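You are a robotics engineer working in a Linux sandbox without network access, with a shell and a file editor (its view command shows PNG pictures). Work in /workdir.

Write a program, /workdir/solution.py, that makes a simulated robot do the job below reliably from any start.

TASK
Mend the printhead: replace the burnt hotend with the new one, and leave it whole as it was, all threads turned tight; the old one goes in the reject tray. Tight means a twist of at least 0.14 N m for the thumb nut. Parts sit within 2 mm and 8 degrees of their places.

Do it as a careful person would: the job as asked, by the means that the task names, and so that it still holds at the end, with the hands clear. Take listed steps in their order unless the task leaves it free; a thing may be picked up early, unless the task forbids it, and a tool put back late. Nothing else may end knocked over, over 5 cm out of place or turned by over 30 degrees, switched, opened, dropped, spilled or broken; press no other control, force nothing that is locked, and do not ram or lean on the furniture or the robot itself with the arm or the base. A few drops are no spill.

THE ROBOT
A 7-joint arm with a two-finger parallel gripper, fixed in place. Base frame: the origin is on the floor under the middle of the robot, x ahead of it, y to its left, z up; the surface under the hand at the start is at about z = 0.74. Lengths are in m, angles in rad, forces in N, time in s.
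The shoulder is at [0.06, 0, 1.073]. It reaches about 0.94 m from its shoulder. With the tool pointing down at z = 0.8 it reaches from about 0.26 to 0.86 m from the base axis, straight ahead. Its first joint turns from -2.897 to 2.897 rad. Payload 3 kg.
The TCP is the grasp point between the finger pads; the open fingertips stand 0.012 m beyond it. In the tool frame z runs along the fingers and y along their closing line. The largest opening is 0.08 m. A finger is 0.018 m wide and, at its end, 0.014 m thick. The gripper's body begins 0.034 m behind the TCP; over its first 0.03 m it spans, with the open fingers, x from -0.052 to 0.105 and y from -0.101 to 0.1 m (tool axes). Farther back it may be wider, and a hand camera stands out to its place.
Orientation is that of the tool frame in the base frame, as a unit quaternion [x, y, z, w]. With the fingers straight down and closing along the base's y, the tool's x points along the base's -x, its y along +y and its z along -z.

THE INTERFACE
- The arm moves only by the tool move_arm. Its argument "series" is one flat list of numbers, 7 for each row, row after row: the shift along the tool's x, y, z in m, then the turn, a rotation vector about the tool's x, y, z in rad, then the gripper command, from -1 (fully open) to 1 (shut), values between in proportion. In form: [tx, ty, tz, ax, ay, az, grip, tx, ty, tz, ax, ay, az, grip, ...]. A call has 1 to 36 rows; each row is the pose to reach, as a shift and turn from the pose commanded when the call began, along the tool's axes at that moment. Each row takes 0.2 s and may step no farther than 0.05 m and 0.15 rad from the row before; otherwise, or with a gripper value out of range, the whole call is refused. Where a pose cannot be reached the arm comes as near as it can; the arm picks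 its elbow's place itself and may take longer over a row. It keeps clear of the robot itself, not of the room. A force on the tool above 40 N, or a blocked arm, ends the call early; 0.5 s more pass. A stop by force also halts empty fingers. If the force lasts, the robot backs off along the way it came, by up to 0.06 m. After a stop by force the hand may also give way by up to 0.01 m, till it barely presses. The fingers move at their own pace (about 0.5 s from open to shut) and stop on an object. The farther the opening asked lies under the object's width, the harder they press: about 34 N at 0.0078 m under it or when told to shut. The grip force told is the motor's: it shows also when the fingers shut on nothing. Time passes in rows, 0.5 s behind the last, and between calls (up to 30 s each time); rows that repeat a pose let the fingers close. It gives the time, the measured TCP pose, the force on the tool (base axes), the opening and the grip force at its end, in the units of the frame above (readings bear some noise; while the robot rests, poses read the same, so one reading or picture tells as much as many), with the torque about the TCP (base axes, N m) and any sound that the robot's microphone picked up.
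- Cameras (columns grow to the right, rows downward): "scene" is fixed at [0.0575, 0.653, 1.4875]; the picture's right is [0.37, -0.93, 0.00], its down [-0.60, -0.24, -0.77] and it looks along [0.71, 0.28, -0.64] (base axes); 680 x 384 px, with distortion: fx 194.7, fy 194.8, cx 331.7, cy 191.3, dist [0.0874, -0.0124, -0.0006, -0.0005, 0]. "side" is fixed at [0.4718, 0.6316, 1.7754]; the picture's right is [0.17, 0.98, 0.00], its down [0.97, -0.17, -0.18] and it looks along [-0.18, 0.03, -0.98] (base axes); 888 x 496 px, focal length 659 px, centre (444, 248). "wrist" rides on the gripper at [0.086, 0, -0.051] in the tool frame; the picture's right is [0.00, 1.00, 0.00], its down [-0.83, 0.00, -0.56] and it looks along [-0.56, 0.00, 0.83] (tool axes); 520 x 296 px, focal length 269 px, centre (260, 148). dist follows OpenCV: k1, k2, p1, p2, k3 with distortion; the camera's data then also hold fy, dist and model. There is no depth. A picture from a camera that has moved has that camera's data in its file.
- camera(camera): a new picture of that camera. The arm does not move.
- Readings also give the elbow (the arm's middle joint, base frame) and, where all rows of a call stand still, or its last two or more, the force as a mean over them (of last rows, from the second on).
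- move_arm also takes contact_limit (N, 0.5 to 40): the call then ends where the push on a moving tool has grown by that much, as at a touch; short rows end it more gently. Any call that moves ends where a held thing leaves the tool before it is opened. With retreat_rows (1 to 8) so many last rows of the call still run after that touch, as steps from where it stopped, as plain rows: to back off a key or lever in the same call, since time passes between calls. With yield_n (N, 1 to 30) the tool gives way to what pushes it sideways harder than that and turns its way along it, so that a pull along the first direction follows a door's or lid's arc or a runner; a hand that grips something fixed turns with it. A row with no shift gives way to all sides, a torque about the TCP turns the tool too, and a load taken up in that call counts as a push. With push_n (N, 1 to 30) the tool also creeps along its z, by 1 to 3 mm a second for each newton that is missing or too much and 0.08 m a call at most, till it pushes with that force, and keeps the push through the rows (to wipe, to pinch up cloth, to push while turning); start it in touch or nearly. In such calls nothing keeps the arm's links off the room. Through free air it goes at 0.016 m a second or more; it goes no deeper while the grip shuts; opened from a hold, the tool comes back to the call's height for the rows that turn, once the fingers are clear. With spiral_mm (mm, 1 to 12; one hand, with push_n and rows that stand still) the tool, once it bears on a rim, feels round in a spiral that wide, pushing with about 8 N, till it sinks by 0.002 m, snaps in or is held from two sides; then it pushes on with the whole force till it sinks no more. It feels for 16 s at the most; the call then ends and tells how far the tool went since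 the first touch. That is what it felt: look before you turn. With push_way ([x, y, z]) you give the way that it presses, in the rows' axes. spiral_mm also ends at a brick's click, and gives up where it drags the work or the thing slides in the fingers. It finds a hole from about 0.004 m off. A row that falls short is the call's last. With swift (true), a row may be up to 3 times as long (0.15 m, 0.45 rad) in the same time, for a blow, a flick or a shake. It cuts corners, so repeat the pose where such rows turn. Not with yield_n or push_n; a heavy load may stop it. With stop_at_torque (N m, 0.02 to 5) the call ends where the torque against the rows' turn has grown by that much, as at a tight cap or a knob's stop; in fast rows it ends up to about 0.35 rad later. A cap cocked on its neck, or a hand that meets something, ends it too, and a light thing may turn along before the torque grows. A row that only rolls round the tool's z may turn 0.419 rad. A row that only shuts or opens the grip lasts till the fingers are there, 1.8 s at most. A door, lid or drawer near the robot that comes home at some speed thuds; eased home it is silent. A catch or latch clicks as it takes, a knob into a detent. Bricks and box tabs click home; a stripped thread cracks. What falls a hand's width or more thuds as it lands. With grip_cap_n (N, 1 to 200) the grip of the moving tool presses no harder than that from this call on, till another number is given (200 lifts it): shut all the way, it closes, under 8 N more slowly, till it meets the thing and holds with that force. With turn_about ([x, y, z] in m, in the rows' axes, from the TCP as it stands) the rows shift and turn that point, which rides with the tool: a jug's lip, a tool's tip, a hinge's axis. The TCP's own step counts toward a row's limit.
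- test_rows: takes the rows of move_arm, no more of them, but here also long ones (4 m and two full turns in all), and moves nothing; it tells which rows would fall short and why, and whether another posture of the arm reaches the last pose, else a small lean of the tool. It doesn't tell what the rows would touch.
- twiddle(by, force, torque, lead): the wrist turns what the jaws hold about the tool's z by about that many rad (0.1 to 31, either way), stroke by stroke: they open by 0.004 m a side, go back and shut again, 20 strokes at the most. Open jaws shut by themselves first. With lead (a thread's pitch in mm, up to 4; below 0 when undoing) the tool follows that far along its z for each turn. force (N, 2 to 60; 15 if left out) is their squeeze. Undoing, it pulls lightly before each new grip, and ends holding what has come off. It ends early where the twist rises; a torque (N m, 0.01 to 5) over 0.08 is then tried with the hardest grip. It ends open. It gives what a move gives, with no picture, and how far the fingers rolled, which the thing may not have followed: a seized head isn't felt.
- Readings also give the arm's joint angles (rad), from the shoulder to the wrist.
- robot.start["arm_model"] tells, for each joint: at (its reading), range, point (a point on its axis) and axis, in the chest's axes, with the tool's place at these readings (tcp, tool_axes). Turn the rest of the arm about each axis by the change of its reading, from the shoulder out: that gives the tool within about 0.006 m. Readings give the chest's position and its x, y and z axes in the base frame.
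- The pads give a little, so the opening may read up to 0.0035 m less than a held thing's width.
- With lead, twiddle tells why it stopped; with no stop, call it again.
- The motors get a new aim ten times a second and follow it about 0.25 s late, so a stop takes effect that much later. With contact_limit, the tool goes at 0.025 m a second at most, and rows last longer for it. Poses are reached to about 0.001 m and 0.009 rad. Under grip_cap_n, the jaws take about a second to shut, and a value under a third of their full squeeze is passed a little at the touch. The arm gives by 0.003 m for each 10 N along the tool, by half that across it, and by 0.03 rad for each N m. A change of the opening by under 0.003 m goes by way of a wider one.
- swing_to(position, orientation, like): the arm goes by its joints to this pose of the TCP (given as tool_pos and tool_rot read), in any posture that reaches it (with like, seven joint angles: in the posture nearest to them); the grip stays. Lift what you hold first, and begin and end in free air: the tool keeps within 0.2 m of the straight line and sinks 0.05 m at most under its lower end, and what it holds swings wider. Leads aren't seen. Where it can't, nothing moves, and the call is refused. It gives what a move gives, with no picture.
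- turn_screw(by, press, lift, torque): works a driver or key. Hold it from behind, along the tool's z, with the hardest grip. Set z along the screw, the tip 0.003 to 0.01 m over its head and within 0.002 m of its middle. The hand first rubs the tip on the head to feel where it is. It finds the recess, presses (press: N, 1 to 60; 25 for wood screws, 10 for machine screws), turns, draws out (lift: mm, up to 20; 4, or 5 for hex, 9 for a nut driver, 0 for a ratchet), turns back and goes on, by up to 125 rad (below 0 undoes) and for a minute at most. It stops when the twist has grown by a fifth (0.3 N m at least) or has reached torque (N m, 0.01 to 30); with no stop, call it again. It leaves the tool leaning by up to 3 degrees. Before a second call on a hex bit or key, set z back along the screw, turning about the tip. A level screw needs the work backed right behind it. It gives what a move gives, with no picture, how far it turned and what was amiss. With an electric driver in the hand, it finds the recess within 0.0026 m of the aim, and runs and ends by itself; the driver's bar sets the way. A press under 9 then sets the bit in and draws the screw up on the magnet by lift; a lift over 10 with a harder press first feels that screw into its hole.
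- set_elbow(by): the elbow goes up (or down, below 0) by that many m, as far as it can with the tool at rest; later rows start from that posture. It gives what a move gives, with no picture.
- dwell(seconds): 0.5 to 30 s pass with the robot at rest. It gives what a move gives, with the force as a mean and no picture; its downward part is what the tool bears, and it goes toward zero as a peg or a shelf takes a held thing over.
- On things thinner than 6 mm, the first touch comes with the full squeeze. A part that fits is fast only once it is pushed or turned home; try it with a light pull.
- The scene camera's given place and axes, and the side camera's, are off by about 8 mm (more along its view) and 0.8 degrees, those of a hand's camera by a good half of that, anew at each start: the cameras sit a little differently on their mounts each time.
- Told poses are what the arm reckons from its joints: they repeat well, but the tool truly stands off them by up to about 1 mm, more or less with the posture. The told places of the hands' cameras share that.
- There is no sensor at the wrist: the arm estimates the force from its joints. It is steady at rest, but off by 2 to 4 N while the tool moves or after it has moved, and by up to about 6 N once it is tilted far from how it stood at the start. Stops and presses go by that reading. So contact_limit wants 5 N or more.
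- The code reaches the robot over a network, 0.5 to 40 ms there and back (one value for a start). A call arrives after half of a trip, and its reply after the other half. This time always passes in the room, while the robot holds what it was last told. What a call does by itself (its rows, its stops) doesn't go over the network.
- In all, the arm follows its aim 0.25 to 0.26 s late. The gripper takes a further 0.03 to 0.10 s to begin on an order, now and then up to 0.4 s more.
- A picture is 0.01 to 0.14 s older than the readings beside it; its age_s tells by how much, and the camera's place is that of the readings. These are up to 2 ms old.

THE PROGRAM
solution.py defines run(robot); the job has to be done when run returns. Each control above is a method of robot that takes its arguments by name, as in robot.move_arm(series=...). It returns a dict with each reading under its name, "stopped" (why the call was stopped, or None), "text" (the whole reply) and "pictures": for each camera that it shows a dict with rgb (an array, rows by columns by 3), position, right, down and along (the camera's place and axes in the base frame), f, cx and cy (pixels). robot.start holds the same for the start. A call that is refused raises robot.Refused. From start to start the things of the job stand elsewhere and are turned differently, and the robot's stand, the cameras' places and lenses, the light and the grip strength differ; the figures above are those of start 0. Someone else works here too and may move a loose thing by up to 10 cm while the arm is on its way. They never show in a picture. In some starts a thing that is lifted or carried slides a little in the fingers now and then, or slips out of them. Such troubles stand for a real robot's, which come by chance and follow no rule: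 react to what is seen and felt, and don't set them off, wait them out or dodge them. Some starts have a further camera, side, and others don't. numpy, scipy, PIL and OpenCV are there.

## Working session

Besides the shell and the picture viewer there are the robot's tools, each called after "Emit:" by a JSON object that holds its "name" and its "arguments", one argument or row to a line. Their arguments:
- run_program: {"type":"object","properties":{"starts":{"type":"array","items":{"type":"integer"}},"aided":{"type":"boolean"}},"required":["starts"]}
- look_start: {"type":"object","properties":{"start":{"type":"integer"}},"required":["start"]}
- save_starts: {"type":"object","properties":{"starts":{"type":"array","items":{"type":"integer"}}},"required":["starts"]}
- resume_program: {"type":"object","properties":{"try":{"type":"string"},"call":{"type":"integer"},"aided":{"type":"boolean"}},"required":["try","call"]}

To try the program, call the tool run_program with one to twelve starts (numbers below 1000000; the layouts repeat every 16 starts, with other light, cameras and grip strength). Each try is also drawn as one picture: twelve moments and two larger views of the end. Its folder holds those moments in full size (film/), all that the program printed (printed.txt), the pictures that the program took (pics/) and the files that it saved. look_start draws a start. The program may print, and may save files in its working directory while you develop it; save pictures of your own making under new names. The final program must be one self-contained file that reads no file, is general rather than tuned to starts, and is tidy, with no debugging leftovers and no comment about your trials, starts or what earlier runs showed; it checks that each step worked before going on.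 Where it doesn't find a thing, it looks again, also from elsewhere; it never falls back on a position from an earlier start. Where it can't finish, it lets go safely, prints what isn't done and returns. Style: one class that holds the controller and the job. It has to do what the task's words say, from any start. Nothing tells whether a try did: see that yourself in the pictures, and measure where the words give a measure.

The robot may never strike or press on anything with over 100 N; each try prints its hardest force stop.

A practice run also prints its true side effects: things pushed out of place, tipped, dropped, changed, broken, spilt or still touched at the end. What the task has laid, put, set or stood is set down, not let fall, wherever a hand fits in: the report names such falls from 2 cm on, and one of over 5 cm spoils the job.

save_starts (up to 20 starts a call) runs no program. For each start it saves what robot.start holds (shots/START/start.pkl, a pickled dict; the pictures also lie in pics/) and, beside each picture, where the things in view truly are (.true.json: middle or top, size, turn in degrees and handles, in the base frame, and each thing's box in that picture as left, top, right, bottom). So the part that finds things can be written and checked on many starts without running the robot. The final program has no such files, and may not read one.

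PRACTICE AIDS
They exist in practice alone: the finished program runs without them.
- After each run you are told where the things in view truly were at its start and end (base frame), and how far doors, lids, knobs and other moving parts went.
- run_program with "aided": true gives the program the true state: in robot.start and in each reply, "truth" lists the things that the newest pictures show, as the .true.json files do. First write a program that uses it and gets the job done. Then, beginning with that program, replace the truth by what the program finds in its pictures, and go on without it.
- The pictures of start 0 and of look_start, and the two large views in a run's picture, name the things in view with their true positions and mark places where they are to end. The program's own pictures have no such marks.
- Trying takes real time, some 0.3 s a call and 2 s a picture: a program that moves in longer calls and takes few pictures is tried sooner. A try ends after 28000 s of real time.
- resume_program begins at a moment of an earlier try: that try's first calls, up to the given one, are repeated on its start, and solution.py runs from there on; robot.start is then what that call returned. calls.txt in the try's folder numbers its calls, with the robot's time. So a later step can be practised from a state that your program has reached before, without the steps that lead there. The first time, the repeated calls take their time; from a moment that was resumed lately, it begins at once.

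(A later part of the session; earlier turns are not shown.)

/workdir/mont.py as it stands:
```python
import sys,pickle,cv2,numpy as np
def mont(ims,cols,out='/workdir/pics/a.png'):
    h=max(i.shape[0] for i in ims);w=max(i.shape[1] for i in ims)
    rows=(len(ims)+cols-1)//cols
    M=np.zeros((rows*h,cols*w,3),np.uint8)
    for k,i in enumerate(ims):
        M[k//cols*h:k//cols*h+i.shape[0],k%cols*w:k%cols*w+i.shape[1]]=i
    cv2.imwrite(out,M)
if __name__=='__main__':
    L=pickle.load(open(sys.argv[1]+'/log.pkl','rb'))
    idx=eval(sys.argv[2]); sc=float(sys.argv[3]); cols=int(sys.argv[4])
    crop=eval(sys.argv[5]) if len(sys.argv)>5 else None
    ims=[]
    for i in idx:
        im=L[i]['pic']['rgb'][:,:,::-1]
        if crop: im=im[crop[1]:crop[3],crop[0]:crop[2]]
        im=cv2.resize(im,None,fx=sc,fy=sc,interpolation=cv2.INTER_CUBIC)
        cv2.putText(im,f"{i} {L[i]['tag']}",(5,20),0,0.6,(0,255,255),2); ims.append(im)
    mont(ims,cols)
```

```bash
cd /workdir && cat src/c_job.py
```

```text
# ---------------------------------------------------------------- the controller and the job

class PrintheadRepair:
    """Drives the robot through the repair. A step that goes wrong raises RuntimeError."""

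    def __init__(self, robot):
        self.robot = robot
        self.reading = robot.start
        self.state = tool_state(self.measured())
        self.jaws = WIDEST
        self.held = None
        self.grasp = None
        self.failed_grasps = []
        self.unreached = []
        self.blocked_spots = []
        self.correction = np.eye(4)
        self.head = None
        self.bench = np.zeros((len(MAP_Y), len(MAP_X)), np.float32)
        self.nuts = [make_nut(f"{side} thumb nut", stud) for side, stud in zip(("front", "rear"), STUDS)]
        self.cowl, self.fan, self.clamp = make_cowl(), make_fan(), make_clamp()
        self.new = make_hotend("new hotend", NEW_HOTEND, RED)
        self.burnt = make_hotend("burnt hotend", BURNT_HOTEND, BLACK)
        self.burnt.stances = turns(1, 24)
        self.parts = [*self.nuts, self.cowl, self.fan, self.clamp, self.burnt, self.new]
        self.tray = Record(name="reject tray", model=TRAY, colour=RED, placed=None, sure=True)
        self.board = Record(name="hotend rest", model=BOARD, colour=WOOD, placed=None, sure=True)

    # ---- the job

    def run(self):
        covers = [*self.nuts, self.cowl, self.fan, self.clamp]
        steps = [("survey the bench", self.survey)]
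        steps += [(f"take off the {part.name}", self.take_off, part) for part in covers]
        steps += [("put the burnt hotend in the reject tray", self.discard, self.burnt)]
        steps += [(f"fit the {part.name}", self.fit, part) for part in [self.new, *covers[::-1]]]
        steps += [("check the reject tray", self.discard, self.burnt)]
        while steps and self.attempt(*steps[0]):
            steps.pop(0)
        left = [step[0] for step in steps]
        if not self.attempt("withdraw", self.withdraw):
            left.append("withdraw")
        print("Not done: " + "; ".join(left) if left else "The printhead is mended.")

    def attempt(self, name, step, *parts):
        for _ in range(8):
            try:
                self.free_hand(parts)
                step(*parts)
                return True
            except Exception as trouble:
                print(f"Trying to {name}: {trouble}")
                self.sync()
        return False

    def free_hand(self, wanted):
        """Lets go, safely, of what a broken-off step left in the fingers, unless it is still wanted."""
        if self.held is None and self.jaws == 0 and self.reading["width"] > 3 * MM:
            self.open(opening_for(self.reading["width"]))
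        if self.held is not None and not any(self.held is part for part in wanted):
            self.set_down(self.held, self.free_spots(self.held))

    def take_off(self, part):
        if self.held is None and not self.is_parked(part):
            self.pick(part)
        if self.held is not None:
            self.set_down(part, self.free_spots(part))
        if not self.is_parked(part):
            raise RuntimeError("it does not lie clear of the head and the tray")

    def discard(self, part):
        if self.held is None:
            self.find_tray()
            if not part.seated and self.lies_in_tray(part):
                return
            self.pick(part)
        spots = [(30 * abs(x), apply(self.tray.placed, (x, 0, 4 * MM))) for x in (0, 0.015, -0.015)]
        if self.plan_placing(part, spots) is None:
            self.set_down(part, self.free_spots(part))
            raise RuntimeError("it needs another grip")
        self.set_down(part, spots, self.check_tray)
        if not self.lies_in_tray(part):
            raise RuntimeError("it is not seen in the tray")

    def fit(self, part):
        if not part.seated:
            self.fetch(part)
        if not part.seated:
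            self.insert(part)
        if part.model is NUT:
            self.tighten(part)
        else:
            self.press_home(part)

    def withdraw(self):
        self.move(raised(self.tool(), max(0.0, BENCH + 0.22 - self.state[2])))

    # ---- moving

    def measured(self):
        return pose(self.reading["tool_pos"], Rotation.from_quat(self.reading["tool_rot"]).as_rotvec())

    def tool(self):
        return tool_pose(self.state)

    def sync(self):
        self.state = tool_state(self.measured())

    def send(self, states, **options):
        """Runs the states as rows, and tells whether a touch or a twist ended them."""
        while states:
            chunk, states = states[:36], states[36:]
            steps = [inverse(self.tool()) @ tool_pose(state) for state in chunk]
            if any(angle_between(step, np.eye(4)) > 2.9 for step in steps):
                count = next(k for k, step in enumerate(steps) if angle_between(step, np.eye(4)) > 2.9)
                chunk, states, steps = chunk[:count], chunk[count:] + states, steps[:count]
            series = [float(value) for step in steps for value in (
                *step[:3, 3], *Rotation.from_matrix(step[:3, :3]).as_rotvec(), 1 - 2 * self.jaws / WIDEST)]
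            self.reading = self.robot.move_arm(series=series, **options)
            stopped = self.reading["stopped"]
            if stopped and "row's line" in stopped:
                way = unit(chunk[-1][:3] - self.state[:3])
                self.state[:3] += way * (way @ (self.measured()[:3, 3] - self.state[:3]))
            else:
                self.state = tool_state(self.measured()) if stopped else chunk[-1].copy()
            self.check_hold()
            if "out of reach" in self.reading["text"]:
                self.unreached.append(tool_pose(chunk[-1]))
                raise RuntimeError("a pose is out of reach")
            if stopped and "row's line" not in stopped and "torque grew" not in stopped:
                raise RuntimeError(stopped)
            if stopped:
                return True
        return False

    def check_hold(self):
        if self.held is not None and self.reading["stopped"] and "row's line" not in self.reading["stopped"]:
            self.reading = {**self.robot.dwell(seconds=1.0), "stopped": None}
        if self.held is not None and self.reading["width"] < self.grasp.gripped - 0.006:
            part, self.held = self.held, None
            part.placed = self.measured() @ self.grasp.in_hand
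            part.sure = False
            raise RuntimeError(f"the {part.name} slipped out of the fingers")

    def move(self, *targets, step=0.04, **options):
        """Goes through the poses on straight lines, pausing for a row at each."""
        states, last = [], self.state
        for target in map(tool_state, targets):
            change = target - last
            count = int(np.ceil(max(np.linalg.norm(change[:3]) / step,
                                    (abs(change[3]) + np.linalg.norm(change[4:])) / 0.14, 1e-9)))
            states += [last + change * k / count for k in range(1, count + 1)] + [target]
            last = target
        return self.send(states, **options)

    def feel(self, target, step=1.5 * MM):
        """Moves slowly towards the pose, and tells whether the tool touched something on the way."""
        return self.move(target, step=step, contact_limit=6.0)

    def roll(self, yaw):
        count = max(1, int(np.ceil(abs(yaw - self.state[3]) / 0.41)))
        self.send([np.r_[self.state[:3], value, 0, 0] for value in np.linspace(self.state[3], yaw, count + 1)[1:]])

    def aim(self, target, tolerance=0.3 * MM):
        """Comes down on the pose again, with the error taken out, until the arm reads close to it."""
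        for _ in range(4):
            if distance(self.measured(), target) < tolerance and angle_between(self.measured(), target) < 0.006:
                break
            self.sync()
            self.move(backed(target, 4 * MM), target, step=2 * MM)
        self.state = tool_state(target)

    def open(self, width):
        self.held = None
        self.jaws = min(width, WIDEST)
        self.send([self.state.copy()], grip_cap_n=200)

    def shut(self, force):
        self.jaws = 0.0
        self.send([self.state.copy()], grip_cap_n=force)
        return self.reading["width"]

    def travel(self, target):
        """Goes to the pose, rising first as far as it takes to pass over everything on the way."""
        if abs(self.reading["joint angles"][2]) > 0.8:
            self.reading = self.robot.set_elbow(by=0.2)
        self.sync()
        ground = self.ground()
        points = np.r_[HAND, finger_points(0.0, self.reading["width"])]
        if self.held is not None:
            points = np.r_[points, apply(self.grasp.in_hand, self.held.model.points[::3])]
        ways = [self.tool(), target]
        if max(map(stretch_of, path_through(ways))) > max(LONGEST, *map(stretch_of, ways)) + 1 * MM:
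            ways[1:1] = map(drawn_in, ways)
        path, heights = path_through(ways), np.maximum(ground.wide, 0.025)
        needed = np.array([tool[2, 3] + 0.008 - gap(ground, heights, tool, points) for tool in path])
        if (needed > [tool[2, 3] for tool in path]).any():
            level = max(needed.max(), min(way[2, 3] for way in ways))
            ways = [ways[0], *[raised(way, max(0.0, level - way[2, 3])) for way in ways], target]
        self.move(*ways[1:], step=0.04 if self.held is None else 0.025)

    # ---- what is where

    def things(self, without=None):
        listed = [(thing.model, thing.placed) for thing in (*self.parts, self.tray, self.board)
                  if thing.sure and thing.placed is not None and thing is not without and thing is not self.held]
        return [(NEST, self.head), *listed]

    def ground(self, without=None, daring=0.0):
        """The height map; its cautious guess of the unknown things is lowered by daring."""
        return add_things(self.bench - daring, self.head, self.things(without))

    def assembly(self, parts=None):
        parts = [part for part in self.parts if part.seated] if parts is None else parts
        return build(NEST.solids + [moved(solid, part.seat) for part in parts for solid in part.model.solids], 2.0)

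    def place_head(self, head):
        self.head = head
        for part in self.parts:
            if part.seated:
                part.placed = head @ part.seat

    def oddness(self, centre, radius=0.45):
        """Rates places for a search round the centre: the leaflet is out, and other things' places are unlikely."""
        def rate(point):
            height = self.bench[map_cells(apply(inverse(self.head), point))]
            return np.inf if height > 0.04 or np.linalg.norm((point - centre)[:2]) > radius else 7 * height
        return rate

    def picture(self):
        picture = self.robot.camera(camera="wrist")["pictures"]["wrist"]
        tool, half = self.measured(), self.reading["width"] / 2
        fingers = [(FINGER, tool @ flip @ pose((0, half, 0))) for flip in (np.eye(4), HALF_TURN)]
        return make_view(picture, self.correction, fingers)

    def look(self, target, reach, yaw, pitch=0.0, unlike=None, without=None):
        """A picture of the point from that far, from the free side nearest to the yaw."""
        ground, things = self.ground(), self.things(without)
        points = np.r_[HAND, finger_points(0.0, WIDEST)]
        outward = unit((target - SHOULDER) * [1, 1, 0])
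        options = []
        for change, lean, extra in product(np.arange(-12, 12) * 15 * DEG, (0, 12, 24, 36), (0, 0.05, 0.15, 0.3)):
            tool = pose(turn=np.cross(outward, (0, 0, 1)) * lean * DEG) @ tool_pose([0, 0, 0, yaw + change, 0, pitch])
            tool = shifted(tool, target - apply(tool, CAMERA + SIGHT * (reach + extra)))
            eye = apply(tool, CAMERA)
            cost = abs(change) + lean / 15 + extra * 20
            if unlike is not None:
                cost += 9 * max(0.0, unit(eye - target) @ unit(unlike.pose[:3, 3] - target) - 0.8)
            options.append((cost, tool, eye))
        around = target + grid(*[(-0.012, 0.012)] * 2, [0.004])
        best = (np.inf, None)
        for cost, tool, eye in sorted(options, key=lambda option: option[0]):
            if cost < best[0] and reachable(tool, 0.705) and gap(ground, ground.wide, tool, points) > 0.012:
                cost += 3 * count_near(tool, self.unreached, 0.1)
                if without is not None:
                    cost += 3 * np.mean(np.any([hidden(*thing, around, eye) for thing in things], axis=0))
                best = min(best, (cost, tool), key=lambda option: option[0])
        if best[1] is None:
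            raise RuntimeError("there is no room for a look")
        if self.held is None and self.jaws < 0.03:
            self.open(0.03)
        self.travel(best[1])
        return self.picture()

    def facing(self):
        """The yaw at which the camera looks at the head from its front."""
        return heading(self.head) + np.pi / 2

    def overviews(self):
        for x, y, reach, pitch in ((-0.13, -0.08, 0.40, 0.25), (0.13, -0.08, 0.40, 0.25),
                                   (0.14, 0.03, 0.36, 0.0), (-0.14, 0.03, 0.36, 0.0)):
            yield self.look(apply(self.head, (x, y, 0)), reach, self.facing(), pitch)

    def survey(self):
        for part in self.parts:
            part.seated = part.sure = part is not self.new
        first = self.find_head()
        views = [first, *self.overviews()]
        middle = apply(self.head, (0, 0, 0.045))
        close = [self.look(middle, 0.18, self.facing() + turn) for turn in (0.0, -1.3, 1.3, 2.6)]
        self.calibrate([first, *close])
        self.touch_head()
        self.calibrate([first, *close])
        views = [corrected(view, self.correction) for view in views + close[:1]]
        floor = self.head[2, 3]
        for thing, rests in ((self.tray, rests_of(TRAY, turns(2, 18, np.pi), [floor], 1)),
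                             (self.new, rests_of(NEW_HOTEND, [np.eye(4)], [floor + 2 * MM])),
                             (self.board, rests_of(BOARD, [np.eye(4)], [floor], 60))):
            found = [recognise(view, thing, rests, self.things(thing), self.oddness(middle, 0.4))
                     for view in views[1:5]]
            merit, placed = max(found, key=lambda result: result[0])
            thing.placed = placed if merit > 0.75 else None
        known = self.things() + ([] if self.new.placed is None else [(NEW_HOTEND, self.new.placed)])
        self.bench = chart_bench(views, self.head, known)
        self.locate(self.new)

    def find_head(self):
        """Looks where the fixed camera sees the cowl's colour, and then all along the bench."""
        scene = make_view(self.robot.camera(camera="scene")["pictures"]["scene"], np.eye(4))
        _, _, sizes, pixels = cv2.connectedComponentsWithStats((scene.labels == TEAL).astype(np.uint8))
        hints = [at_height(scene, pixels[k], BENCH + 0.05) - SHOULDER for k in np.argsort(-sizes[1:, 4]) + 1]
        bearings = [np.arctan2(y, x) for x, y, _ in hints if 0.35 < np.hypot(x, y) < 0.9 and x > 0][:2]
< truncated lines 304-543 >
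...aced)):
            if distance(other.placed, part.placed) < 0.12 and self.plan_grasp(other) is not None:
                self.blocked_spots.append(other.placed)
                self.pick(other)
                self.set_down(other, self.free_spots(other))
                return
        part.sure = False

    def fetch(self, part):
        """Gets the part into a grip that suits the head, setting it down upright in between if need be."""
        for _ in range(5):
            if self.held is None:
                if not part.sure:
                    self.locate(part)
                if part.seated:
                    return
                self.pick(part)
            if self.grasp.usual:
                return
            self.set_down(part, self.free_spots(part))
        raise RuntimeError(f"the {part.name} does not come to lie upright")

    def pick(self, part):
        grasp = self.plan_grasp(part)
        if grasp is None:
            self.make_room(part)
            raise RuntimeError(f"the fingers had no room at the {part.name}")
        if part.seated and part.model is NUT:
            self.unscrew(part, grasp)
        else:
            self.take_hold(part, grasp)
        if self.move(raised(self.tool(), part.entry + 4 * MM), step=3 * MM, contact_limit=20.0):
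            raise RuntimeError(f"the {part.name} is caught")
        part.seated = False
        self.inspect(part)

    def take_hold(self, part, grasp):
        self.travel(backed(grasp.tool, 0.03 if part.seated else 0.08))
        self.open(grasp.opening)
        if not part.seated:
            before = part.placed
            if not self.confirm(part, self.picture()):
                raise RuntimeError(f"the {part.name} is not where it was")
            if part.model is NUT:
                part.placed = shifted(before, part.placed[:3, 3] - before[:3, 3])
            grasp.tool = part.placed @ inverse(before) @ grasp.tool
            self.move(backed(grasp.tool, 0.03))
        self.failed_grasps.append(grasp.tool)
        self.sync()
        if not self.reach_in(grasp.tool):
            self.back_out(part)
            self.review(part)
            raise RuntimeError("the fingers met something on the way in")
        self.shut(7)
        grasp.gripped = self.shut(part.squeeze)
        if abs(grasp.gripped + 1 * MM - grasp.width) > (3 * MM if grasp.usual else 0.2 * grasp.width + 3 * MM):
            part.seated = part.seated and grasp.gripped > 3 * MM
            self.open(grasp.opening)
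            self.back_out(part)
            raise RuntimeError(f"the fingers missed the {part.name}")
        self.failed_grasps.pop()
        error = apply(inverse(grasp.tool), self.measured()[:3, 3])
        grasp.in_hand = shifted(grasp.in_hand, -error * [1, 0, 1])
        self.held, self.grasp = part, grasp

    def reach_in(self, tool):
        """Feels its way to the pose, and tells whether it got there."""
        if self.feel(backed(tool, 6 * MM), 2.5 * MM):
            return False
        self.aim(backed(tool, 6 * MM), 0.5 * MM)
        return not self.feel(tool) or distance(self.measured(), tool) < 1.5 * MM

    def back_out(self, part):
        part.sure = part.seated
        self.move(backed(self.tool(), 0.04), step=0.01)

    def free_spots(self, part):
        """Places on the bare bench with room for the part, each with its cost."""
        ground = self.ground(part)
        room = cv2.distanceTransform((ground.exact < 0.5 * MM).astype(np.uint8), cv2.DIST_L2, 5) * MM
        spots = grid(np.arange(-0.27, 0.28, 0.015), np.arange(-0.28, 0.0, 0.015), [0.0])
        radius = np.linalg.norm((part.model.corners - part.model.middle)[:, :2], axis=1).max()
        spare = room[map_cells(spots)] - max(radius + 0.012, 0.035)
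        places = apply(self.head, spots)
        costs = 8 * np.hypot(1.3 * spots[:, 0], spots[:, 1]) + 50 * np.maximum(0.0, 0.015 - spare)
        if not self.grasp.usual:
            costs += 20 * np.maximum(0.0, 0.05 - spare)
        if part is not self.new and self.new.sure and not self.new.seated:
            costs += 30 * np.maximum(0.0, radius + 0.08 - np.linalg.norm(places - self.new.placed[:3, 3], axis=1))
        for blocked in self.blocked_spots:
            costs += 5 * (np.linalg.norm(places - blocked[:3, 3], axis=1) < radius + 0.05)
        return [(costs[k], places[k]) for k in np.argsort(costs) if spare[k] > 0][:120]

    def plan_placing(self, part, spots):
        """Where to set the part down; one that is held in a makeshift grip needs room for the next."""
        grasp, ground, options = self.grasp, self.ground(part), []
        costs = stance_costs(part, grasp)
        for k, turn in product(np.argsort(costs)[:3], np.arange(12) * 30 * DEG):
            tool = tool_pose([0, 0, 0, self.facing() + turn, *TILTS[k]])
            placed = max((tool @ grasp.in_hand @ twin for twin in part.twins), key=lambda twin: twin[2, 2].round(3))
            foot = np.r_[apply(placed, part.model.middle)[:2], lowest(part.model, placed)]
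            twist = min(angle_between(placed @ spin, self.head) for spin in part.spins)
            ahead = max(0.0, tool[:3, 2] @ self.head[:3, 1] - 0.5)
            options += [Record(tool=shifted(tool, spot - foot), width=grasp.width, opening=opening_for(grasp.width),
                               cost=costs[k] + cost + 0.2 * twist + 4 * ahead, spot=spot, placed=placed)
                        for cost, spot in spots]

        def hindrance(option):
            up = option.placed[:3, 2]
            if grasp.usual or part is self.burnt:
                return 0
            if part_lean(part, option.placed[2, :3]) < part.topples[0]:
                upright = rests_of(part.model, [pose(option.spot, (0, 0, heading(option.placed)))], [option.spot[2]], 1)
                return 4 * (self.suited_grasp(part, upright[0], ground) is None)
            yaw = np.arctan2(-up[1], -up[0])
            grips = [tool_pose([*option.spot + slip * up * [1, 1, 0] + (0, 0, 0.014), yaw + turn, 0, -20 * DEG])
                     for slip, turn in product((-0.02, 0.03), (-0.25, 0.25))]
            return sum(not reachable(grip) or gap(ground, ground.wide, grip, HAND) < 2 * MM for grip in grips)

        option = self.choose(sorted(options, key=lambda option: option.cost), ground, surcharge=hindrance)
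        return None if option is None else option.tool

    def set_down(self, part, spots, check=None):
        """Lowers the part till it touches. An early touch is trusted only if it comes again at the same height."""
        for _ in range(2):
            tool = self.plan_placing(part, spots)
            if tool is None:
                raise RuntimeError(f"there is no room to set down the {part.name}")
            placed = tool @ self.grasp.in_hand
            self.travel(raised(tool, 0.034))
            view = self.inspect(part)
            if angle_between(placed, tool @ self.grasp.in_hand) < 10 * DEG:
                break
        if check is not None:
            check(view)
        floor = lowest(part.model, placed)
        tool = raised(tool, floor - lowest(part.model, tool @ self.grasp.in_hand))
        if not self.feel(raised(tool, 8 * MM), 2.5 * MM):
            self.feel(raised(tool, -6 * MM))
        elif abs(self.measured()[2, 3] - self.grasp.balked) > 2 * MM:
            self.grasp.balked = self.measured()[2, 3]
            self.blocked_spots.append(placed)
            self.move(raised(tool, 0.04), step=0.01)
            raise RuntimeError(f"something is in the way under the {part.name}")
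        self.release(part)
        part.placed = raised(part.placed, min(0.0, floor + 0.5 * MM - lowest(part.model, part.placed)))
        part.sure = self.grasp.usual and self.confirm(part, self.picture())

    def release(self, part):
        part.placed = self.measured() @ self.grasp.in_hand
        self.move(raised(self.tool(), 0.2 * MM))
        self.open(opening_for(self.grasp.width))
        self.move(backed(self.tool(), 0.025), step=0.008)

    # ---- building up

    def insert(self, part):
        """Lowers the part onto its guides, and tries a little to each side while it does not go on."""
        seats = [self.head @ part.seat @ spin for spin in part.spins]
        options = [Record(tool=seat @ inverse(self.grasp.in_hand), seat=seat, cost=0.0) for seat in seats]
        seat = self.choose(options, self.ground(part), in_head=True).seat
        hover = part.entry + 3 * MM
        self.travel(raised(seat @ inverse(self.grasp.in_hand), hover + 4 * MM))
        for x, y in AIMS:
            view = self.inspect(part)
            head, _ = refine([view], self.assembly(), self.head, (0.4, 0.4, 0.01, 0.01, 0.01, 0.1), reaches=(3, 2, 1.5))
            offset = pose((x * MM, y * MM - part.forward, 0))
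            tool = head @ offset @ inverse(self.head) @ seat @ inverse(self.grasp.in_hand)
            self.aim(raised(tool, hover))
            self.feel(raised(tool, part.short - (0 if part.shallower else 2 * MM)))
            if self.measured()[2, 3] - tool[2, 3] < part.short + 2.8 * MM:
                self.release(part)
                part.seated, part.placed = True, self.head @ part.seat
                return
            self.move(raised(self.tool(), hover + tool[2, 3] - self.measured()[2, 3]), step=3 * MM)
        self.grasp.usual = False
        raise RuntimeError(f"the {part.name} does not go into its place")

    def press_home(self, part):
        excess = self.touch_top(part, 6 * MM)
        seat = part.placed
        seen = self.confirm(part, self.look(apply(seat, part.model.middle), 0.15, self.facing()))
        if not -2 * MM < excess < 1 * MM or not seen or distance(part.placed, seat) > 1.5 * MM:
            part.seated = part.sure = False
            raise RuntimeError(f"the {part.name} does not sit in its place")
        part.placed = seat

    # ---- the thumb nuts

    def stroke_range(self, tool):
        """The longest range of yaws through which the hand can turn about this pose."""
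        ground = self.ground()
        yaws = bearing_of(tool) - np.linspace(WRIST_ROLL[1] - 0.15, WRIST_ROLL[0] + 0.15, 41)
        free = [gap(ground, ground.wide, tool_pose([*tool[:3, 3], yaw, 0, 0]), HAND) > 2 * MM for yaw in yaws]
        runs, _ = ndimage.label(free)
        if not runs.any():
            raise RuntimeError("the hand has no room to turn")
        longest = yaws[runs == np.bincount(runs[runs > 0]).argmax()]
        return longest[0], longest[-1]

    def straddle(self, nut, rise, yaw):
        """Puts the open fingers round the nut, which stands so much above its seat."""
        tool = tool_pose([*(self.head @ nut.seat @ nut.grip)[:3, 3] + (0, 0, rise), yaw, 0, 0])
        self.travel(raised(tool, 0.025))
        self.open(opening_for(nut.width) + 2 * MM)
        self.sync()
        if self.feel(raised(tool, 2 * MM), 2.5 * MM):
            self.back_out(nut)
            raise RuntimeError("the fingers met something on the way in")
        self.aim(tool, 0.4 * MM)

    def stroke(self, nut, yaw, force):
        """Grips the nut and turns it to the yaw; returns by how much that raises it."""
        if abs(self.shut(force) + 1 * MM - nut.width) > 3 * MM:
            self.open(opening_for(nut.width))
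            nut.seated = False
            self.back_out(nut)
            raise RuntimeError(f"the {nut.name} is not between the fingers")
        rise = (yaw - self.state[3]) * THREAD_PITCH / (2 * np.pi)
        self.roll(yaw)
        return rise

    def wind_back(self, nut, yaw, rise):
        self.open(opening_for(nut.width) + 2 * MM)
        self.move(raised(self.tool(), rise))
        self.roll(yaw)

    def nut_rise(self, nut):
        """How far the nut is seen above its seat."""
        seat = self.head @ nut.seat
        view = self.look(apply(seat, (0, 0, 0.02)), 0.13, self.facing(), without=nut)
        covers = [(part.model, part.placed) for part in self.parts if part.seated]
        head, _ = refine([view], NEST, self.head, (0.4, 0.4, 0.01, 0.01, 0.01, 0.1), covers, (3, 2, 1.5))
        fits = [refine([view], NUT, raised(head @ nut.seat, rise * MM), (0.2, 0.2, 2, 0.1, 0.1, 0.1),
                       self.things(nut), (3, 2, 1.5)) for rise in range(0, 11, 2)]
        placed, support = max(fits, key=lambda fit: fit[1])
        if support < 0.4:
            nut.seated = nut.sure = False
            raise RuntimeError(f"the {nut.name} is not seen on its stud")
        nut.placed = raised(seat, placed[2, 3] - seat[2, 3])
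        return placed[2, 3] - seat[2, 3]

    def unscrew(self, nut, grasp):
        """Turns the nut stroke by stroke until a light pull finds it free, and keeps hold of it."""
        rise = max(0.0, self.nut_rise(nut))
        first, last = self.stroke_range(grasp.tool)
        self.straddle(nut, rise, first)
        for count in range(int(70 / (last - first)) + 1):
            gain = self.stroke(nut, last, 200 if count == 0 else nut.squeeze)
            gain = min(gain, max(0.0, THREAD_LENGTH - rise))
            rise += gain
            if rise >= THREAD_LENGTH - 0.01 * MM:
                tool = self.tool()
                if not self.feel(raised(tool, 5 * MM)):
                    grasp.gripped = self.reading["width"]
                    grasp.in_hand = shifted(grasp.in_hand, (0, 0, -gain))
                    self.held, self.grasp = nut, grasp
                    return
                self.move(tool, step=2 * MM)
            self.wind_back(nut, first, gain)
        self.back_out(nut)
        raise RuntimeError(f"the {nut.name} does not come off")

    def resists(self, nut):
        """Whether the nut stops a slow turn with the hardest grip, long enough to pass over one of its flutes."""
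        self.shut(200)
        stopped = self.send([self.state - (0, 0, 0, 0.05 * k, 0, 0) for k in range(1, 13)], stop_at_torque=TIGHT)
        self.open(opening_for(nut.width) + 2 * MM)
        return stopped

    def tighten(self, nut):
        """Runs the nut down with a light grip until it twice resists the full twist, and sees that it is down."""
        first, last = self.stroke_range(self.head @ nut.seat @ nut.grip)
        rise = np.clip(self.nut_rise(nut) + 1 * MM, 0.0, THREAD_LENGTH)
        self.straddle(nut, rise, last)
        tight = False
        for _ in range(int(70 / (last - first)) + 1):
            gain = self.stroke(nut, first, 16)
            self.wind_back(nut, last, max(gain, -max(rise, 0.0)))
            rise += gain
            tight = rise < -0.5 * MM and self.resists(nut) and self.resists(nut)
            if tight:
                break
        self.move(raised(self.tool(), 0.025), step=0.008)
        if self.nut_rise(nut) > 1.2 * MM:
            self.pick(nut)
            raise RuntimeError(f"the {nut.name} did not run down its thread")
        if not tight:
            raise RuntimeError(f"the {nut.name} was not felt to be tight")


def run(robot):
    PrintheadRepair(robot).run()
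```

```bash
cd /workdir && sed -n 300,546p src/c_job.py
```

```text
        scene = make_view(self.robot.camera(camera="scene")["pictures"]["scene"], np.eye(4))
        _, _, sizes, pixels = cv2.connectedComponentsWithStats((scene.labels == TEAL).astype(np.uint8))
        hints = [at_height(scene, pixels[k], BENCH + 0.05) - SHOULDER for k in np.argsort(-sizes[1:, 4]) + 1]
        bearings = [np.arctan2(y, x) for x, y, _ in hints if 0.35 < np.hypot(x, y) < 0.9 and x > 0][:2]
        whole = Record(model=self.assembly(), colour=TEAL)
        for bearing in bearings + [value * DEG for value in (60, 30, 0, -30, -60)]:
            start = bearing_of(self.tool())
            sweep = np.linspace(start, bearing, int(abs(bearing - start) / 0.6) + 2)[1:]
            self.move(*[tool_pose([SHOULDER[0] + 0.55 * np.cos(a), 0.55 * np.sin(a), BENCH + 0.3, a, 0, 0])
                        for a in sweep])
            view = self.picture()
            merit, placed = recognise(view, whole, rests_of(whole.model, [np.eye(4)], [BENCH], 36))
            if merit > 1.15:
                ways = [placed, placed @ HALF_TURN @ pose((0, 1.5 * MM, 0))]
                placed, _ = best_fit(view, whole.model, ways, (5, 5, 5, 0.1, 0.1, 4), play=3)
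                self.place_head(pose((*placed[:2, 3], BENCH), (0, 0, heading(placed))))
                return view
        raise RuntimeError("the printhead is not in sight")

    def calibrate(self, views):
        """Fits the camera's place on the hand, and the head's place on the bench, to views from several sides."""
        model = self.assembly()
        views = [corrected(view, self.correction) for view in views]
        starts = [raised(self.head, height) for height in (-0.009, 0.0, 0.009)]
        seen = [best_fit(view, model, starts, (3, 3, 4, 0.5, 0.5, 2), play=24)[0] for view in views]
        corners = grid((-0.05, 0.05), (-0.05, 0.05), (0, 0.07))

        def scene(step):
            head = nudged(self.head, (*step[6:8], 0, 0, 0, step[8]))
            return [(corrected(view, nudged(self.correction, step[:6])), model, head, ()) for view in views]

        def misses(step):
            errors = [project(moved_view, apply(head, corners)) - project(view, apply(placed, corners))
                      for (moved_view, _, head, _), view, placed in zip(scene(step), views, seen)]
            return np.r_[np.ravel(errors), step / (5, 5, 8, 0.5, 0.5, 0.5, 10, 10, 5)]

        rough = least_squares(misses, np.zeros(9), loss="soft_l1").x
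        fine, support = adjust(lambda step: scene(rough + step), (2, 2, 2, 0.3, 0.3, 0.3, 2, 2, 1), (3, 2, 1.5))
        if support < 0.5:
            raise RuntimeError("the views of the printhead do not agree")
        head = scene(rough + fine)[0][2]
        self.correction = nudged(self.correction, (rough + fine)[:6])
        self.place_head(head)

    def touch_top(self, part, clearance):
        """Presses lightly on the part with the shut fingers; returns how much higher it is than expected."""
        top = part.model.corners[:, 2].max()
        tool = self.plan_grasp(part).tool.copy()
        tool[2, 3] = part.placed[2, 3] + top + TIP
        self.travel(raised(tool, clearance + 0.01))
        self.open(0.0)
        self.move(raised(tool, clearance))
        touched = self.feel(raised(tool, -clearance))
        excess = self.measured()[2, 3] - tool[2, 3] if touched else -np.inf
        self.move(raised(self.tool(), clearance + 0.005), step=0.01)
        return excess

    def touch_head(self):
        excess = self.touch_top(self.cowl, 0.015)
        if not np.isfinite(excess):
            raise RuntimeError("the cowl was not felt")
        self.place_head(raised(self.head, excess))

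    def check_tray(self, view):
        others = self.things(self.tray)
        placed, _ = best_fit(view, TRAY, [self.tray.placed], (2, 2, 0.3, 0.1, 0.1, 2), others, 3)
        inside = silhouettes(view, [(TRAY, placed)]) & ~silhouettes(view, [*others, *view.fingers], 3)
        if inside.sum() < 500 or np.mean(view.labels[inside] == RED) < 0.88:
            self.find_tray()
            raise RuntimeError("the tray has been moved")

    def find_tray(self):
        rests = rests_of(TRAY, turns(2, 18, np.pi), [self.head[2, 3]], 1)
        for view in self.views_for(self.tray, (0.3, 0.4)):
            merit, placed = recognise(view, self.tray, rests, self.things(self.tray), self.oddness(self.head[:3, 3]))
            if merit > 1.0:
                self.tray.placed = placed
                return
        raise RuntimeError("the reject tray is not in sight")

    def lies_in_tray(self, part):
        if not self.is_seen(part):
            self.locate(part)
        x, y, z = apply(inverse(self.tray.placed) @ part.placed, part.model.middle)
        return abs(x) < 0.05 and abs(y) < 0.033 and z < 0.021

    def views_for(self, thing, reaches):
        """Pictures of where the thing was last, and then of the whole bench."""
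        if thing.placed is not None:
            target = apply(thing.placed, thing.model.middle)
            target[2] = min(target[2], self.head[2, 3] + 0.03)
            for reach in reaches:
                yield self.look(target, reach, self.facing(), without=thing)
        yield from self.overviews()
        for x, y in ((-0.3, 0.0), (-0.25, -0.2), (0.0, -0.25), (0.25, -0.2), (0.3, 0.0)):
            yield self.look(apply(self.head, (x, y, 0)), 0.4, self.facing())

    def is_parked(self, part):
        if not part.sure:
            self.locate(part)
        return distance(part.placed, self.head) > 0.09 and (
            self.tray.placed is None or distance(part.placed, self.tray.placed) > 0.06)

    def hints_for(self, part):
        """Places where the part seems to lie, each with the view that suggests it."""
        before = self.head if part.placed is None else part.placed
        others, oddness = self.things(part), self.oddness(before[:3, 3])
        rests = rests_of(part.model, part.lies, [self.head[2, 3]])
        for count, view in enumerate(self.views_for(part, (0.2, 0.34))):
            _, placed = recognise(view, part, rests, others, oddness)
            if placed is not None:
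                yield apply(placed, part.model.middle), view
            if count == 1 and distance(before, self.head) < 0.2:
                yield self.head[:3, 3], view

    def locate(self, part):
        """Searches for the part, and measures its pose from two sides."""
        part.sure, tried = False, []
        for hint, view in self.hints_for(part):
            if sum(np.linalg.norm((hint - other)[:2]) < 0.02 for other in tried) > 1:
                continue
            tried.append(hint)
            placed = self.measure(part, hint, view)
            if placed is not None:
                before = self.head if part.placed is None else part.placed
                twins = [placed @ twin for twin in part.twins]
                part.placed = min(twins, key=lambda twin: angle_between(twin, before) - 9 * twin[2, 2])
                part.sure = True
                self.note_seat(part)
                return
        raise RuntimeError(f"the {part.name} is not in sight")

    def note_seat(self, part):
        seat = self.head @ part.seat
        *aside, above = (part.placed - seat)[:3, 3]
        part.seated = np.hypot(*aside) < 1.5 * MM and above < part.short + 1.5 * MM and part.placed[2, 2] > 0.995
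        if part.seated:
            part.placed = seat

    def review(self, known):
        """Makes sure of the other loose parts, since one of them may have been moved into the way."""
        for part in self.parts:
            if part is not known and not part.seated and not (part.sure and self.is_seen(part)):
                self.locate(part)

    def is_seen(self, part):
        return self.confirm(part, self.look(part.placed[:3, 3], 0.2, self.state[3], without=part))

    def measure(self, part, hint, view):
        """The part's pose, if it lies near the hint; the views also tell the places of the tray and the rest."""
        ground, others = self.ground(part), self.things(part)
        below = ground.lean[map_cells(apply(ground.back, hint) + grid(*[(-0.02, 0, 0.02)] * 2, [0]))].max()
        middle = np.r_[hint[:2], max(hint[2], self.head[2, 3] + min(below, 0.045))]
        views = [self.look(middle, 0.16, self.state[3], without=part)]
        views.append(self.look(middle, 0.16, self.state[3], unlike=views[0], without=part))
        placed, support = find_pose([view, *views], part, others, ground, middle)
        if support < 0.55 + min(0.07, self.oddness(middle)(apply(placed, part.model.middle))):
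            return None
        for thing in (self.tray, self.board):
            if thing.placed is not None and distance(thing.placed, placed) < 0.12:
                seen, support = refine(views, thing.model, thing.placed, (2, 2, 0.1, 0.02, 0.02, 1),
                                       [(part.model, placed)])
                thing.placed = seen if support > 0.3 else thing.placed
        return placed

    def confirm(self, part, view):
        """Whether the view shows the part about where it should be; if so, its pose is brought up to date."""
        others = self.things(part)
        placed, support = best_fit(view, part.model, [part.placed], (2, 2, 0.2, 0.5, 0.5, 3), others,
                                   6 if part.seated else 12)
        part.sure = support > part.clarity - (0.15 if agreement(view, part, placed, others) > 0.25 else 0.0)
        if part.sure:
            part.placed = steadied(view, part.model, placed, part.placed, np.array([0, 0, 1.0]))
        return part.sure

    def inspect(self, part):
        """Measures how the part sits in the fingers, where it may have slid down, and returns the picture."""
        view, tool = self.picture(), self.measured()
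        pads, before = tool @ pose((0, 0, 9 * MM)), tool @ self.grasp.in_hand
        doubt = (1.5, 0.3, 1.5, 5 if part.rolls else 0.3, 4, 0.3) if self.grasp.usual else (2, 2, 2, 5, 5, 5)
        placed, support = refine([view], part.model, before, doubt, axes=pads)
        if support < part.clarity + 0.03:
            slides = [nudged(pads, (x, 0, z, 0, turn, 0)) @ inverse(pads) @ before
                      for x, z, turn in product((-4, 0, 4), (0, 4, 8), (-24, -12, 0, 12, 24))]
            slid_to, better = max((refine([view], part.model, start, doubt, axes=pads) for start in slides),
                                  key=lambda fit: fit[1])
            if better > support + (0.1 if self.grasp.usual else 0.15):
                placed, support = slid_to, better
        if support > 0.4:
            level = np.cross(tool[:3, 1], (0, 0, 1))
            readings = [steadied(view, part.model, placed, before, fixed) for fixed in (None, level)]
            self.grasp.in_hand = inverse(tool) @ min(readings, key=lambda reading: distance(reading, placed))
        view.fingers.append((part.model, tool @ self.grasp.in_hand))
        return view

    # ---- picking up and setting down

    def choose(self, options, ground, in_head=False, surcharge=lambda option: 0.0):
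        """Of options that come in order of cost, the best whose tool pose is in reach and has room."""
        best = (np.inf, None)
        for option in options:
            tool, cost = option.tool, option.cost
            if cost >= best[0]:
                break
            if lean_of(tool) > 56 * DEG or not reachable(tool, LONGEST + 0.01 * in_head):
                continue
            way = [backed(tool, length) for length in (0, 0.015, 0.04, 0.08)]
            room = min(gap(ground, ground.wide, stage, HAND) for stage in way)
            if not in_head:
                fingers = finger_points(option.width, option.opening)
                if room < 1.5 * MM or any(gap(ground, ground.tight, stage, fingers) < 0.7 * MM for stage in way):
                    continue
                cost += 1.0 * (gap(ground, ground.snug, tool, fingers) < 2 * MM)
                cost += 0.5 * (gap(ground, ground.wide, tool, fingers) < 0)
            cost += 100 * max(0.0, 0.01 - room) + 80 * max(0.0, stretch_of(tool) - 0.7) + 0.05 * abs(wrist_roll(tool))
            cost += 1.5 * count_near(tool, self.failed_grasps, 0.006) + 3 * count_near(tool, self.unreached, 0.1)
            if cost < best[0]:
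                best = min(best, (cost + surcharge(option), option), key=lambda choice: choice[0])
        return best[1]

    def suited_grasp(self, part, placed, ground):
        """The best grip on the part at that pose with which the hand also reaches its seat, if there is one."""
        seats = [self.head @ part.seat @ spin for spin in part.spins]
        return self.choose([grasp for grasp in usual_grasps(part, placed) if lean_of(grasp.tool) < 14 * DEG and any(
            reachable(seat @ inverse(grasp.in_hand), LONGEST + 0.005) for seat in seats)], ground)

    def plan_grasp(self, part):
        """A grip that suits the head if there is one, or else one that lets the part be set down better."""
        if part.seated:
            return self.choose(usual_grasps(part, part.placed), self.ground(part), in_head=True)
        for daring in (0.0, 0.02):
            ground = self.ground(part, daring)
            grasp = self.suited_grasp(part, part.placed, ground)
            if grasp is None or sum(distance(grasp.tool, failed) < 0.006 for failed in self.failed_grasps) > 1:
                grasp = self.choose(other_grasps(part), ground,
                                    surcharge=lambda other: stance_costs(part, other).min() / 2) or grasp
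            if grasp is not None:
                return grasp
        return None

    def make_room(self, part):
        """Moves the nearest loose part that can be gripped out of the way."""
        loose = [other for other in self.parts if other is not part and other.sure and not other.seated]
        for other in sorted(loose, key=lambda other: distance(other.placed, part.placed)):
            if distance(other.placed, part.placed) < 0.12 and self.plan_grasp(other) is not None:
                self.blocked_spots.append(other.placed)
                self.pick(other)
```

```bash
cd /workdir && wc -l runs/029_start207/calls.txt && head -3 runs/029_start207/calls.txt && tail -150 runs/029_start207/calls.txt | tr '\n' ';' && ls runs/029_start207/pics | tail -60 | tr '\n' ' '; cat dev/m.py
```

```text
703 runs/029_start207/calls.txt
1 0.1 s camera
2 2.3 s move_arm
3 2.3 s camera
554 904.6 s camera;555 910.2 s move_arm;556 910.2 s camera;557 913.1 s move_arm;558 915.1 s move_arm;559 916.1 s move_arm;560 917.3 s move_arm;561 918.8 s move_arm;562 924.0 s move_arm;563 924.0 s camera;564 925.8 s move_arm;565 925.8 s camera;566 928.6 s move_arm;567 928.7 s camera;568 940.0 s move_arm;569 940.7 s move_arm;570 940.7 s camera;571 941.9 s move_arm;572 944.6 s move_arm;573 946.5 s move_arm;574 948.5 s move_arm;575 950.2 s move_arm;576 952.1 s move_arm;577 953.6 s move_arm;578 955.9 s move_arm;579 956.6 s move_arm;580 958.3 s move_arm;581 958.3 s camera;582 962.7 s move_arm;583 962.7 s camera;584 965.8 s move_arm;585 968.1 s move_arm;586 969.1 s move_arm;587 970.3 s move_arm;588 971.8 s move_arm;589 977.2 s move_arm;590 977.2 s camera;591 979.0 s move_arm;592 979.1 s camera;593 981.9 s move_arm;594 981.9 s camera;595 988.5 s move_arm;596 989.2 s move_arm;597 989.3 s camera;598 990.5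 s move_arm;599 993.2 s move_arm;600 994.9 s move_arm;601 996.6 s move_arm;602 998.1 s move_arm;603 999.3 s move_arm;604 1001.1 s move_arm;605 1001.1 s camera;606 1004.3 s move_arm;607 1004.3 s camera;608 1006.2 s move_arm;609 1008.1 s move_arm;610 1010.2 s move_arm;611 1012.1 s move_arm;612 1014.5 s move_arm;613 1015.5 s move_arm;614 1016.6 s move_arm;615 1018.1 s move_arm;616 1019.2 s move_arm;617 1019.2 s camera;618 1024.1 s move_arm;619 1025.4 s move_arm;620 1026.6 s move_arm;621 1029.3 s move_arm;622 1031.2 s move_arm;623 1033.2 s move_arm;624 1035.1 s move_arm;625 1037.2 s move_arm;626 1038.9 s move_arm;627 1040.8 s move_arm;628 1043.1 s move_arm;629 1045.0 s move_arm;630 1045.9 s move_arm;631 1047.8 s move_arm;632 1049.3 s move_arm;633 1051.1 s move_arm;634 1053.0 s move_arm;635 1054.7 s move_arm;636 1055.8 s move_arm;637 1056.7 s move_arm;638 1058.6 s move_arm;639 1060.1 s move_arm;640 1061.8 s move_arm;641 1063.8 s move_arm;642 1066.0 s move_arm;643 1067.7 s move_arm;644 1068.6 s move_arm;645 1070.5 s move_arm;646 1072.1 s move_arm;647 1073.8 s move_arm;648 1076.5 s move_arm;649 1078.7 s move_arm;650 1080.4 s move_arm;651 1081.3 s move_arm;652 1083.2 s move_arm;653 1084.8 s move_arm;654 1086.9 s move_arm;655 1088.8 s move_arm;656 1090.3 s move_arm;657 1091.2 s move_arm;658 1092.2 s move_arm;659 1094.2 s move_arm;660 1095.7 s move_arm;661 1097.4 s move_arm;662 1099.3 s move_arm;663 1101.3 s move_arm;664 1102.3 s move_arm;665 1103.2 s move_arm;666 1105.1 s move_arm;667 1106.6 s move_arm;668 1108.3 s move_arm;669 1110.3 s move_arm;670 1112.3 s move_arm;671 1113.2 s move_arm;672 1114.1 s move_arm;673 1116.2 s move_arm;674 1117.7 s move_arm;675 1119.4 s move_arm;676 1122.3 s move_arm;677 1124.3 s move_arm;678 1126.0 s move_arm;679 1126.9 s move_arm;680 1128.8 s move_arm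;681 1130.3 s move_arm;682 1131.8 s move_arm;683 1133.8 s move_arm;684 1135.3 s move_arm;685 1136.2 s move_arm;686 1137.1 s move_arm;687 1139.2 s move_arm;688 1140.8 s move_arm;689 1141.8 s move_arm;690 1143.2 s move_arm;691 1144.1 s move_arm;692 1145.0 s move_arm;693 1146.0 s move_arm;694 1146.9 s move_arm;695 1148.4 s move_arm;696 1153.3 s move_arm;697 1154.4 s move_arm;698 1154.5 s camera;699 1156.2 s move_arm;700 1156.2 s camera;701 1157.9 s move_arm;702 1157.9 s camera;703 1159.3 s move_arm;553_wrist.json 553_wrist.png 555_wrist.json 555_wrist.png 563_wrist.json 563_wrist.png 565_wrist.json 565_wrist.png 567_wrist.json 567_wrist.png 570_wrist.json 570_wrist.png 580_wrist.json 580_wrist.png 582_wrist.json 582_wrist.png 590_wrist.json 590_wrist.png 592_wrist.json 592_wrist.png 594_wrist.json 594_wrist.png 597_wrist.json 597_wrist.png 605_wrist.json 605_wrist.png 607_wrist.json 607_wrist.png 615_wrist.json 615_wrist.png 617_wrist.json 617_wrist.png 619_wrist.json 619_wrist.png 622_wrist.json 622_wrist.png 633_wrist.json 633_wrist.png 635_wrist.json 635_wrist.png 643_wrist.json 643_wrist.png 645_wrist.json 645_wrist.png 647_wrist.json 647_wrist.png 650_wrist.json 650_wrist.png 658_wrist.json 658_wrist.png 660_wrist.json 660_wrist.png 671_wrist.json 671_wrist.png 754_wrist.json 754_wrist.png 756_wrist.json 756_wrist.png 758_wrist.json 758_wrist.png import sys,cv2,glob
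sys.path.insert(0,'/workdir')
from mont import mont
d='/workdir/runs/'+sys.argv[1]; idx=eval(sys.argv[2]); sc=float(sys.argv[3]); cols=int(sys.argv[4])
crop=eval(sys.argv[5]) if len(sys.argv)>5 else None
fs=sorted(f for f in glob.glob(d+'/pics/*.png') if '/000_' not in f)
fs.sort(key=lambda f:int(f.split('/')[-1].split('_')[0]))
ims=[]
for i in idx:
    im=cv2.imread(fs[i])
    if crop: im=im[crop[1]:crop[3],crop[0]:crop[2]]
    im=cv2.resize(im,None,fx=sc,fy=sc,interpolation=cv2.INTER_CUBIC)
    cv2.putText(im,str(i),(5,20),0,0.6,(0,255,255),2); ims.append(im)
mont(ims,cols)
```

```bash
cd /workdir && python3 dev/m.py 029_start207 "list(range(69,93))" 0.62 6; ls runs/029_start207/pics/*.png | wc -l; sed -n 500,556p runs/029_start207/calls.txt | tr '\n' ';'
```

```text
94
500 801.6 s move_arm;501 803.1 s move_arm;502 804.3 s move_arm;503 806.0 s move_arm;504 806.1 s camera;505 813.4 s move_arm;506 813.4 s camera;507 816.3 s move_arm;508 818.4 s move_arm;509 819.4 s move_arm;510 820.3 s move_arm;511 821.8 s move_arm;512 826.7 s move_arm;513 826.8 s camera;514 828.5 s move_arm;515 828.5 s camera;516 831.3 s move_arm;517 831.3 s camera;518 839.7 s move_arm;519 840.4 s move_arm;520 840.4 s camera;521 841.6 s move_arm;522 844.3 s move_arm;523 846.2 s move_arm;524 848.0 s move_arm;525 849.9 s move_arm;526 851.4 s move_arm;527 852.9 s move_arm;528 854.1 s move_arm;529 855.9 s move_arm;530 855.9 s camera;531 862.4 s move_arm;532 862.4 s camera;533 865.4 s move_arm;534 867.6 s move_arm;535 868.5 s move_arm;536 869.7 s move_arm;537 871.2 s move_arm;538 873.6 s move_arm;539 873.6 s camera;540 875.5 s move_arm;541 875.5 s camera;542 878.3 s move_arm;543 878.3 s camera;544 892.2 s move_arm;545 892.9 s move_arm;546 893.0 s camera;547 894.1 s move_arm;548 896.9 s move_arm;549 898.6 s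 move_arm;550 900.1 s move_arm;551 901.6 s move_arm;552 902.8 s move_arm;553 904.5 s move_arm;554 904.6 s camera;555 910.2 s move_arm;556 910.2 s camera;Traceback (most recent call last):
  File "/workdir/dev/m.py", line 10, in <module>
    im=cv2.imread(fs[i])
                  ~~^^^
IndexError: list index out of range
```

```bash
cd /workdir && python3 dev/m.py 029_start207 "list(range(67,91))" 0.62 6; ls runs/029_start207/pics/*.png | wc -l; grep -c camera runs/029_start207/calls.txt
```

```text
94
91
```

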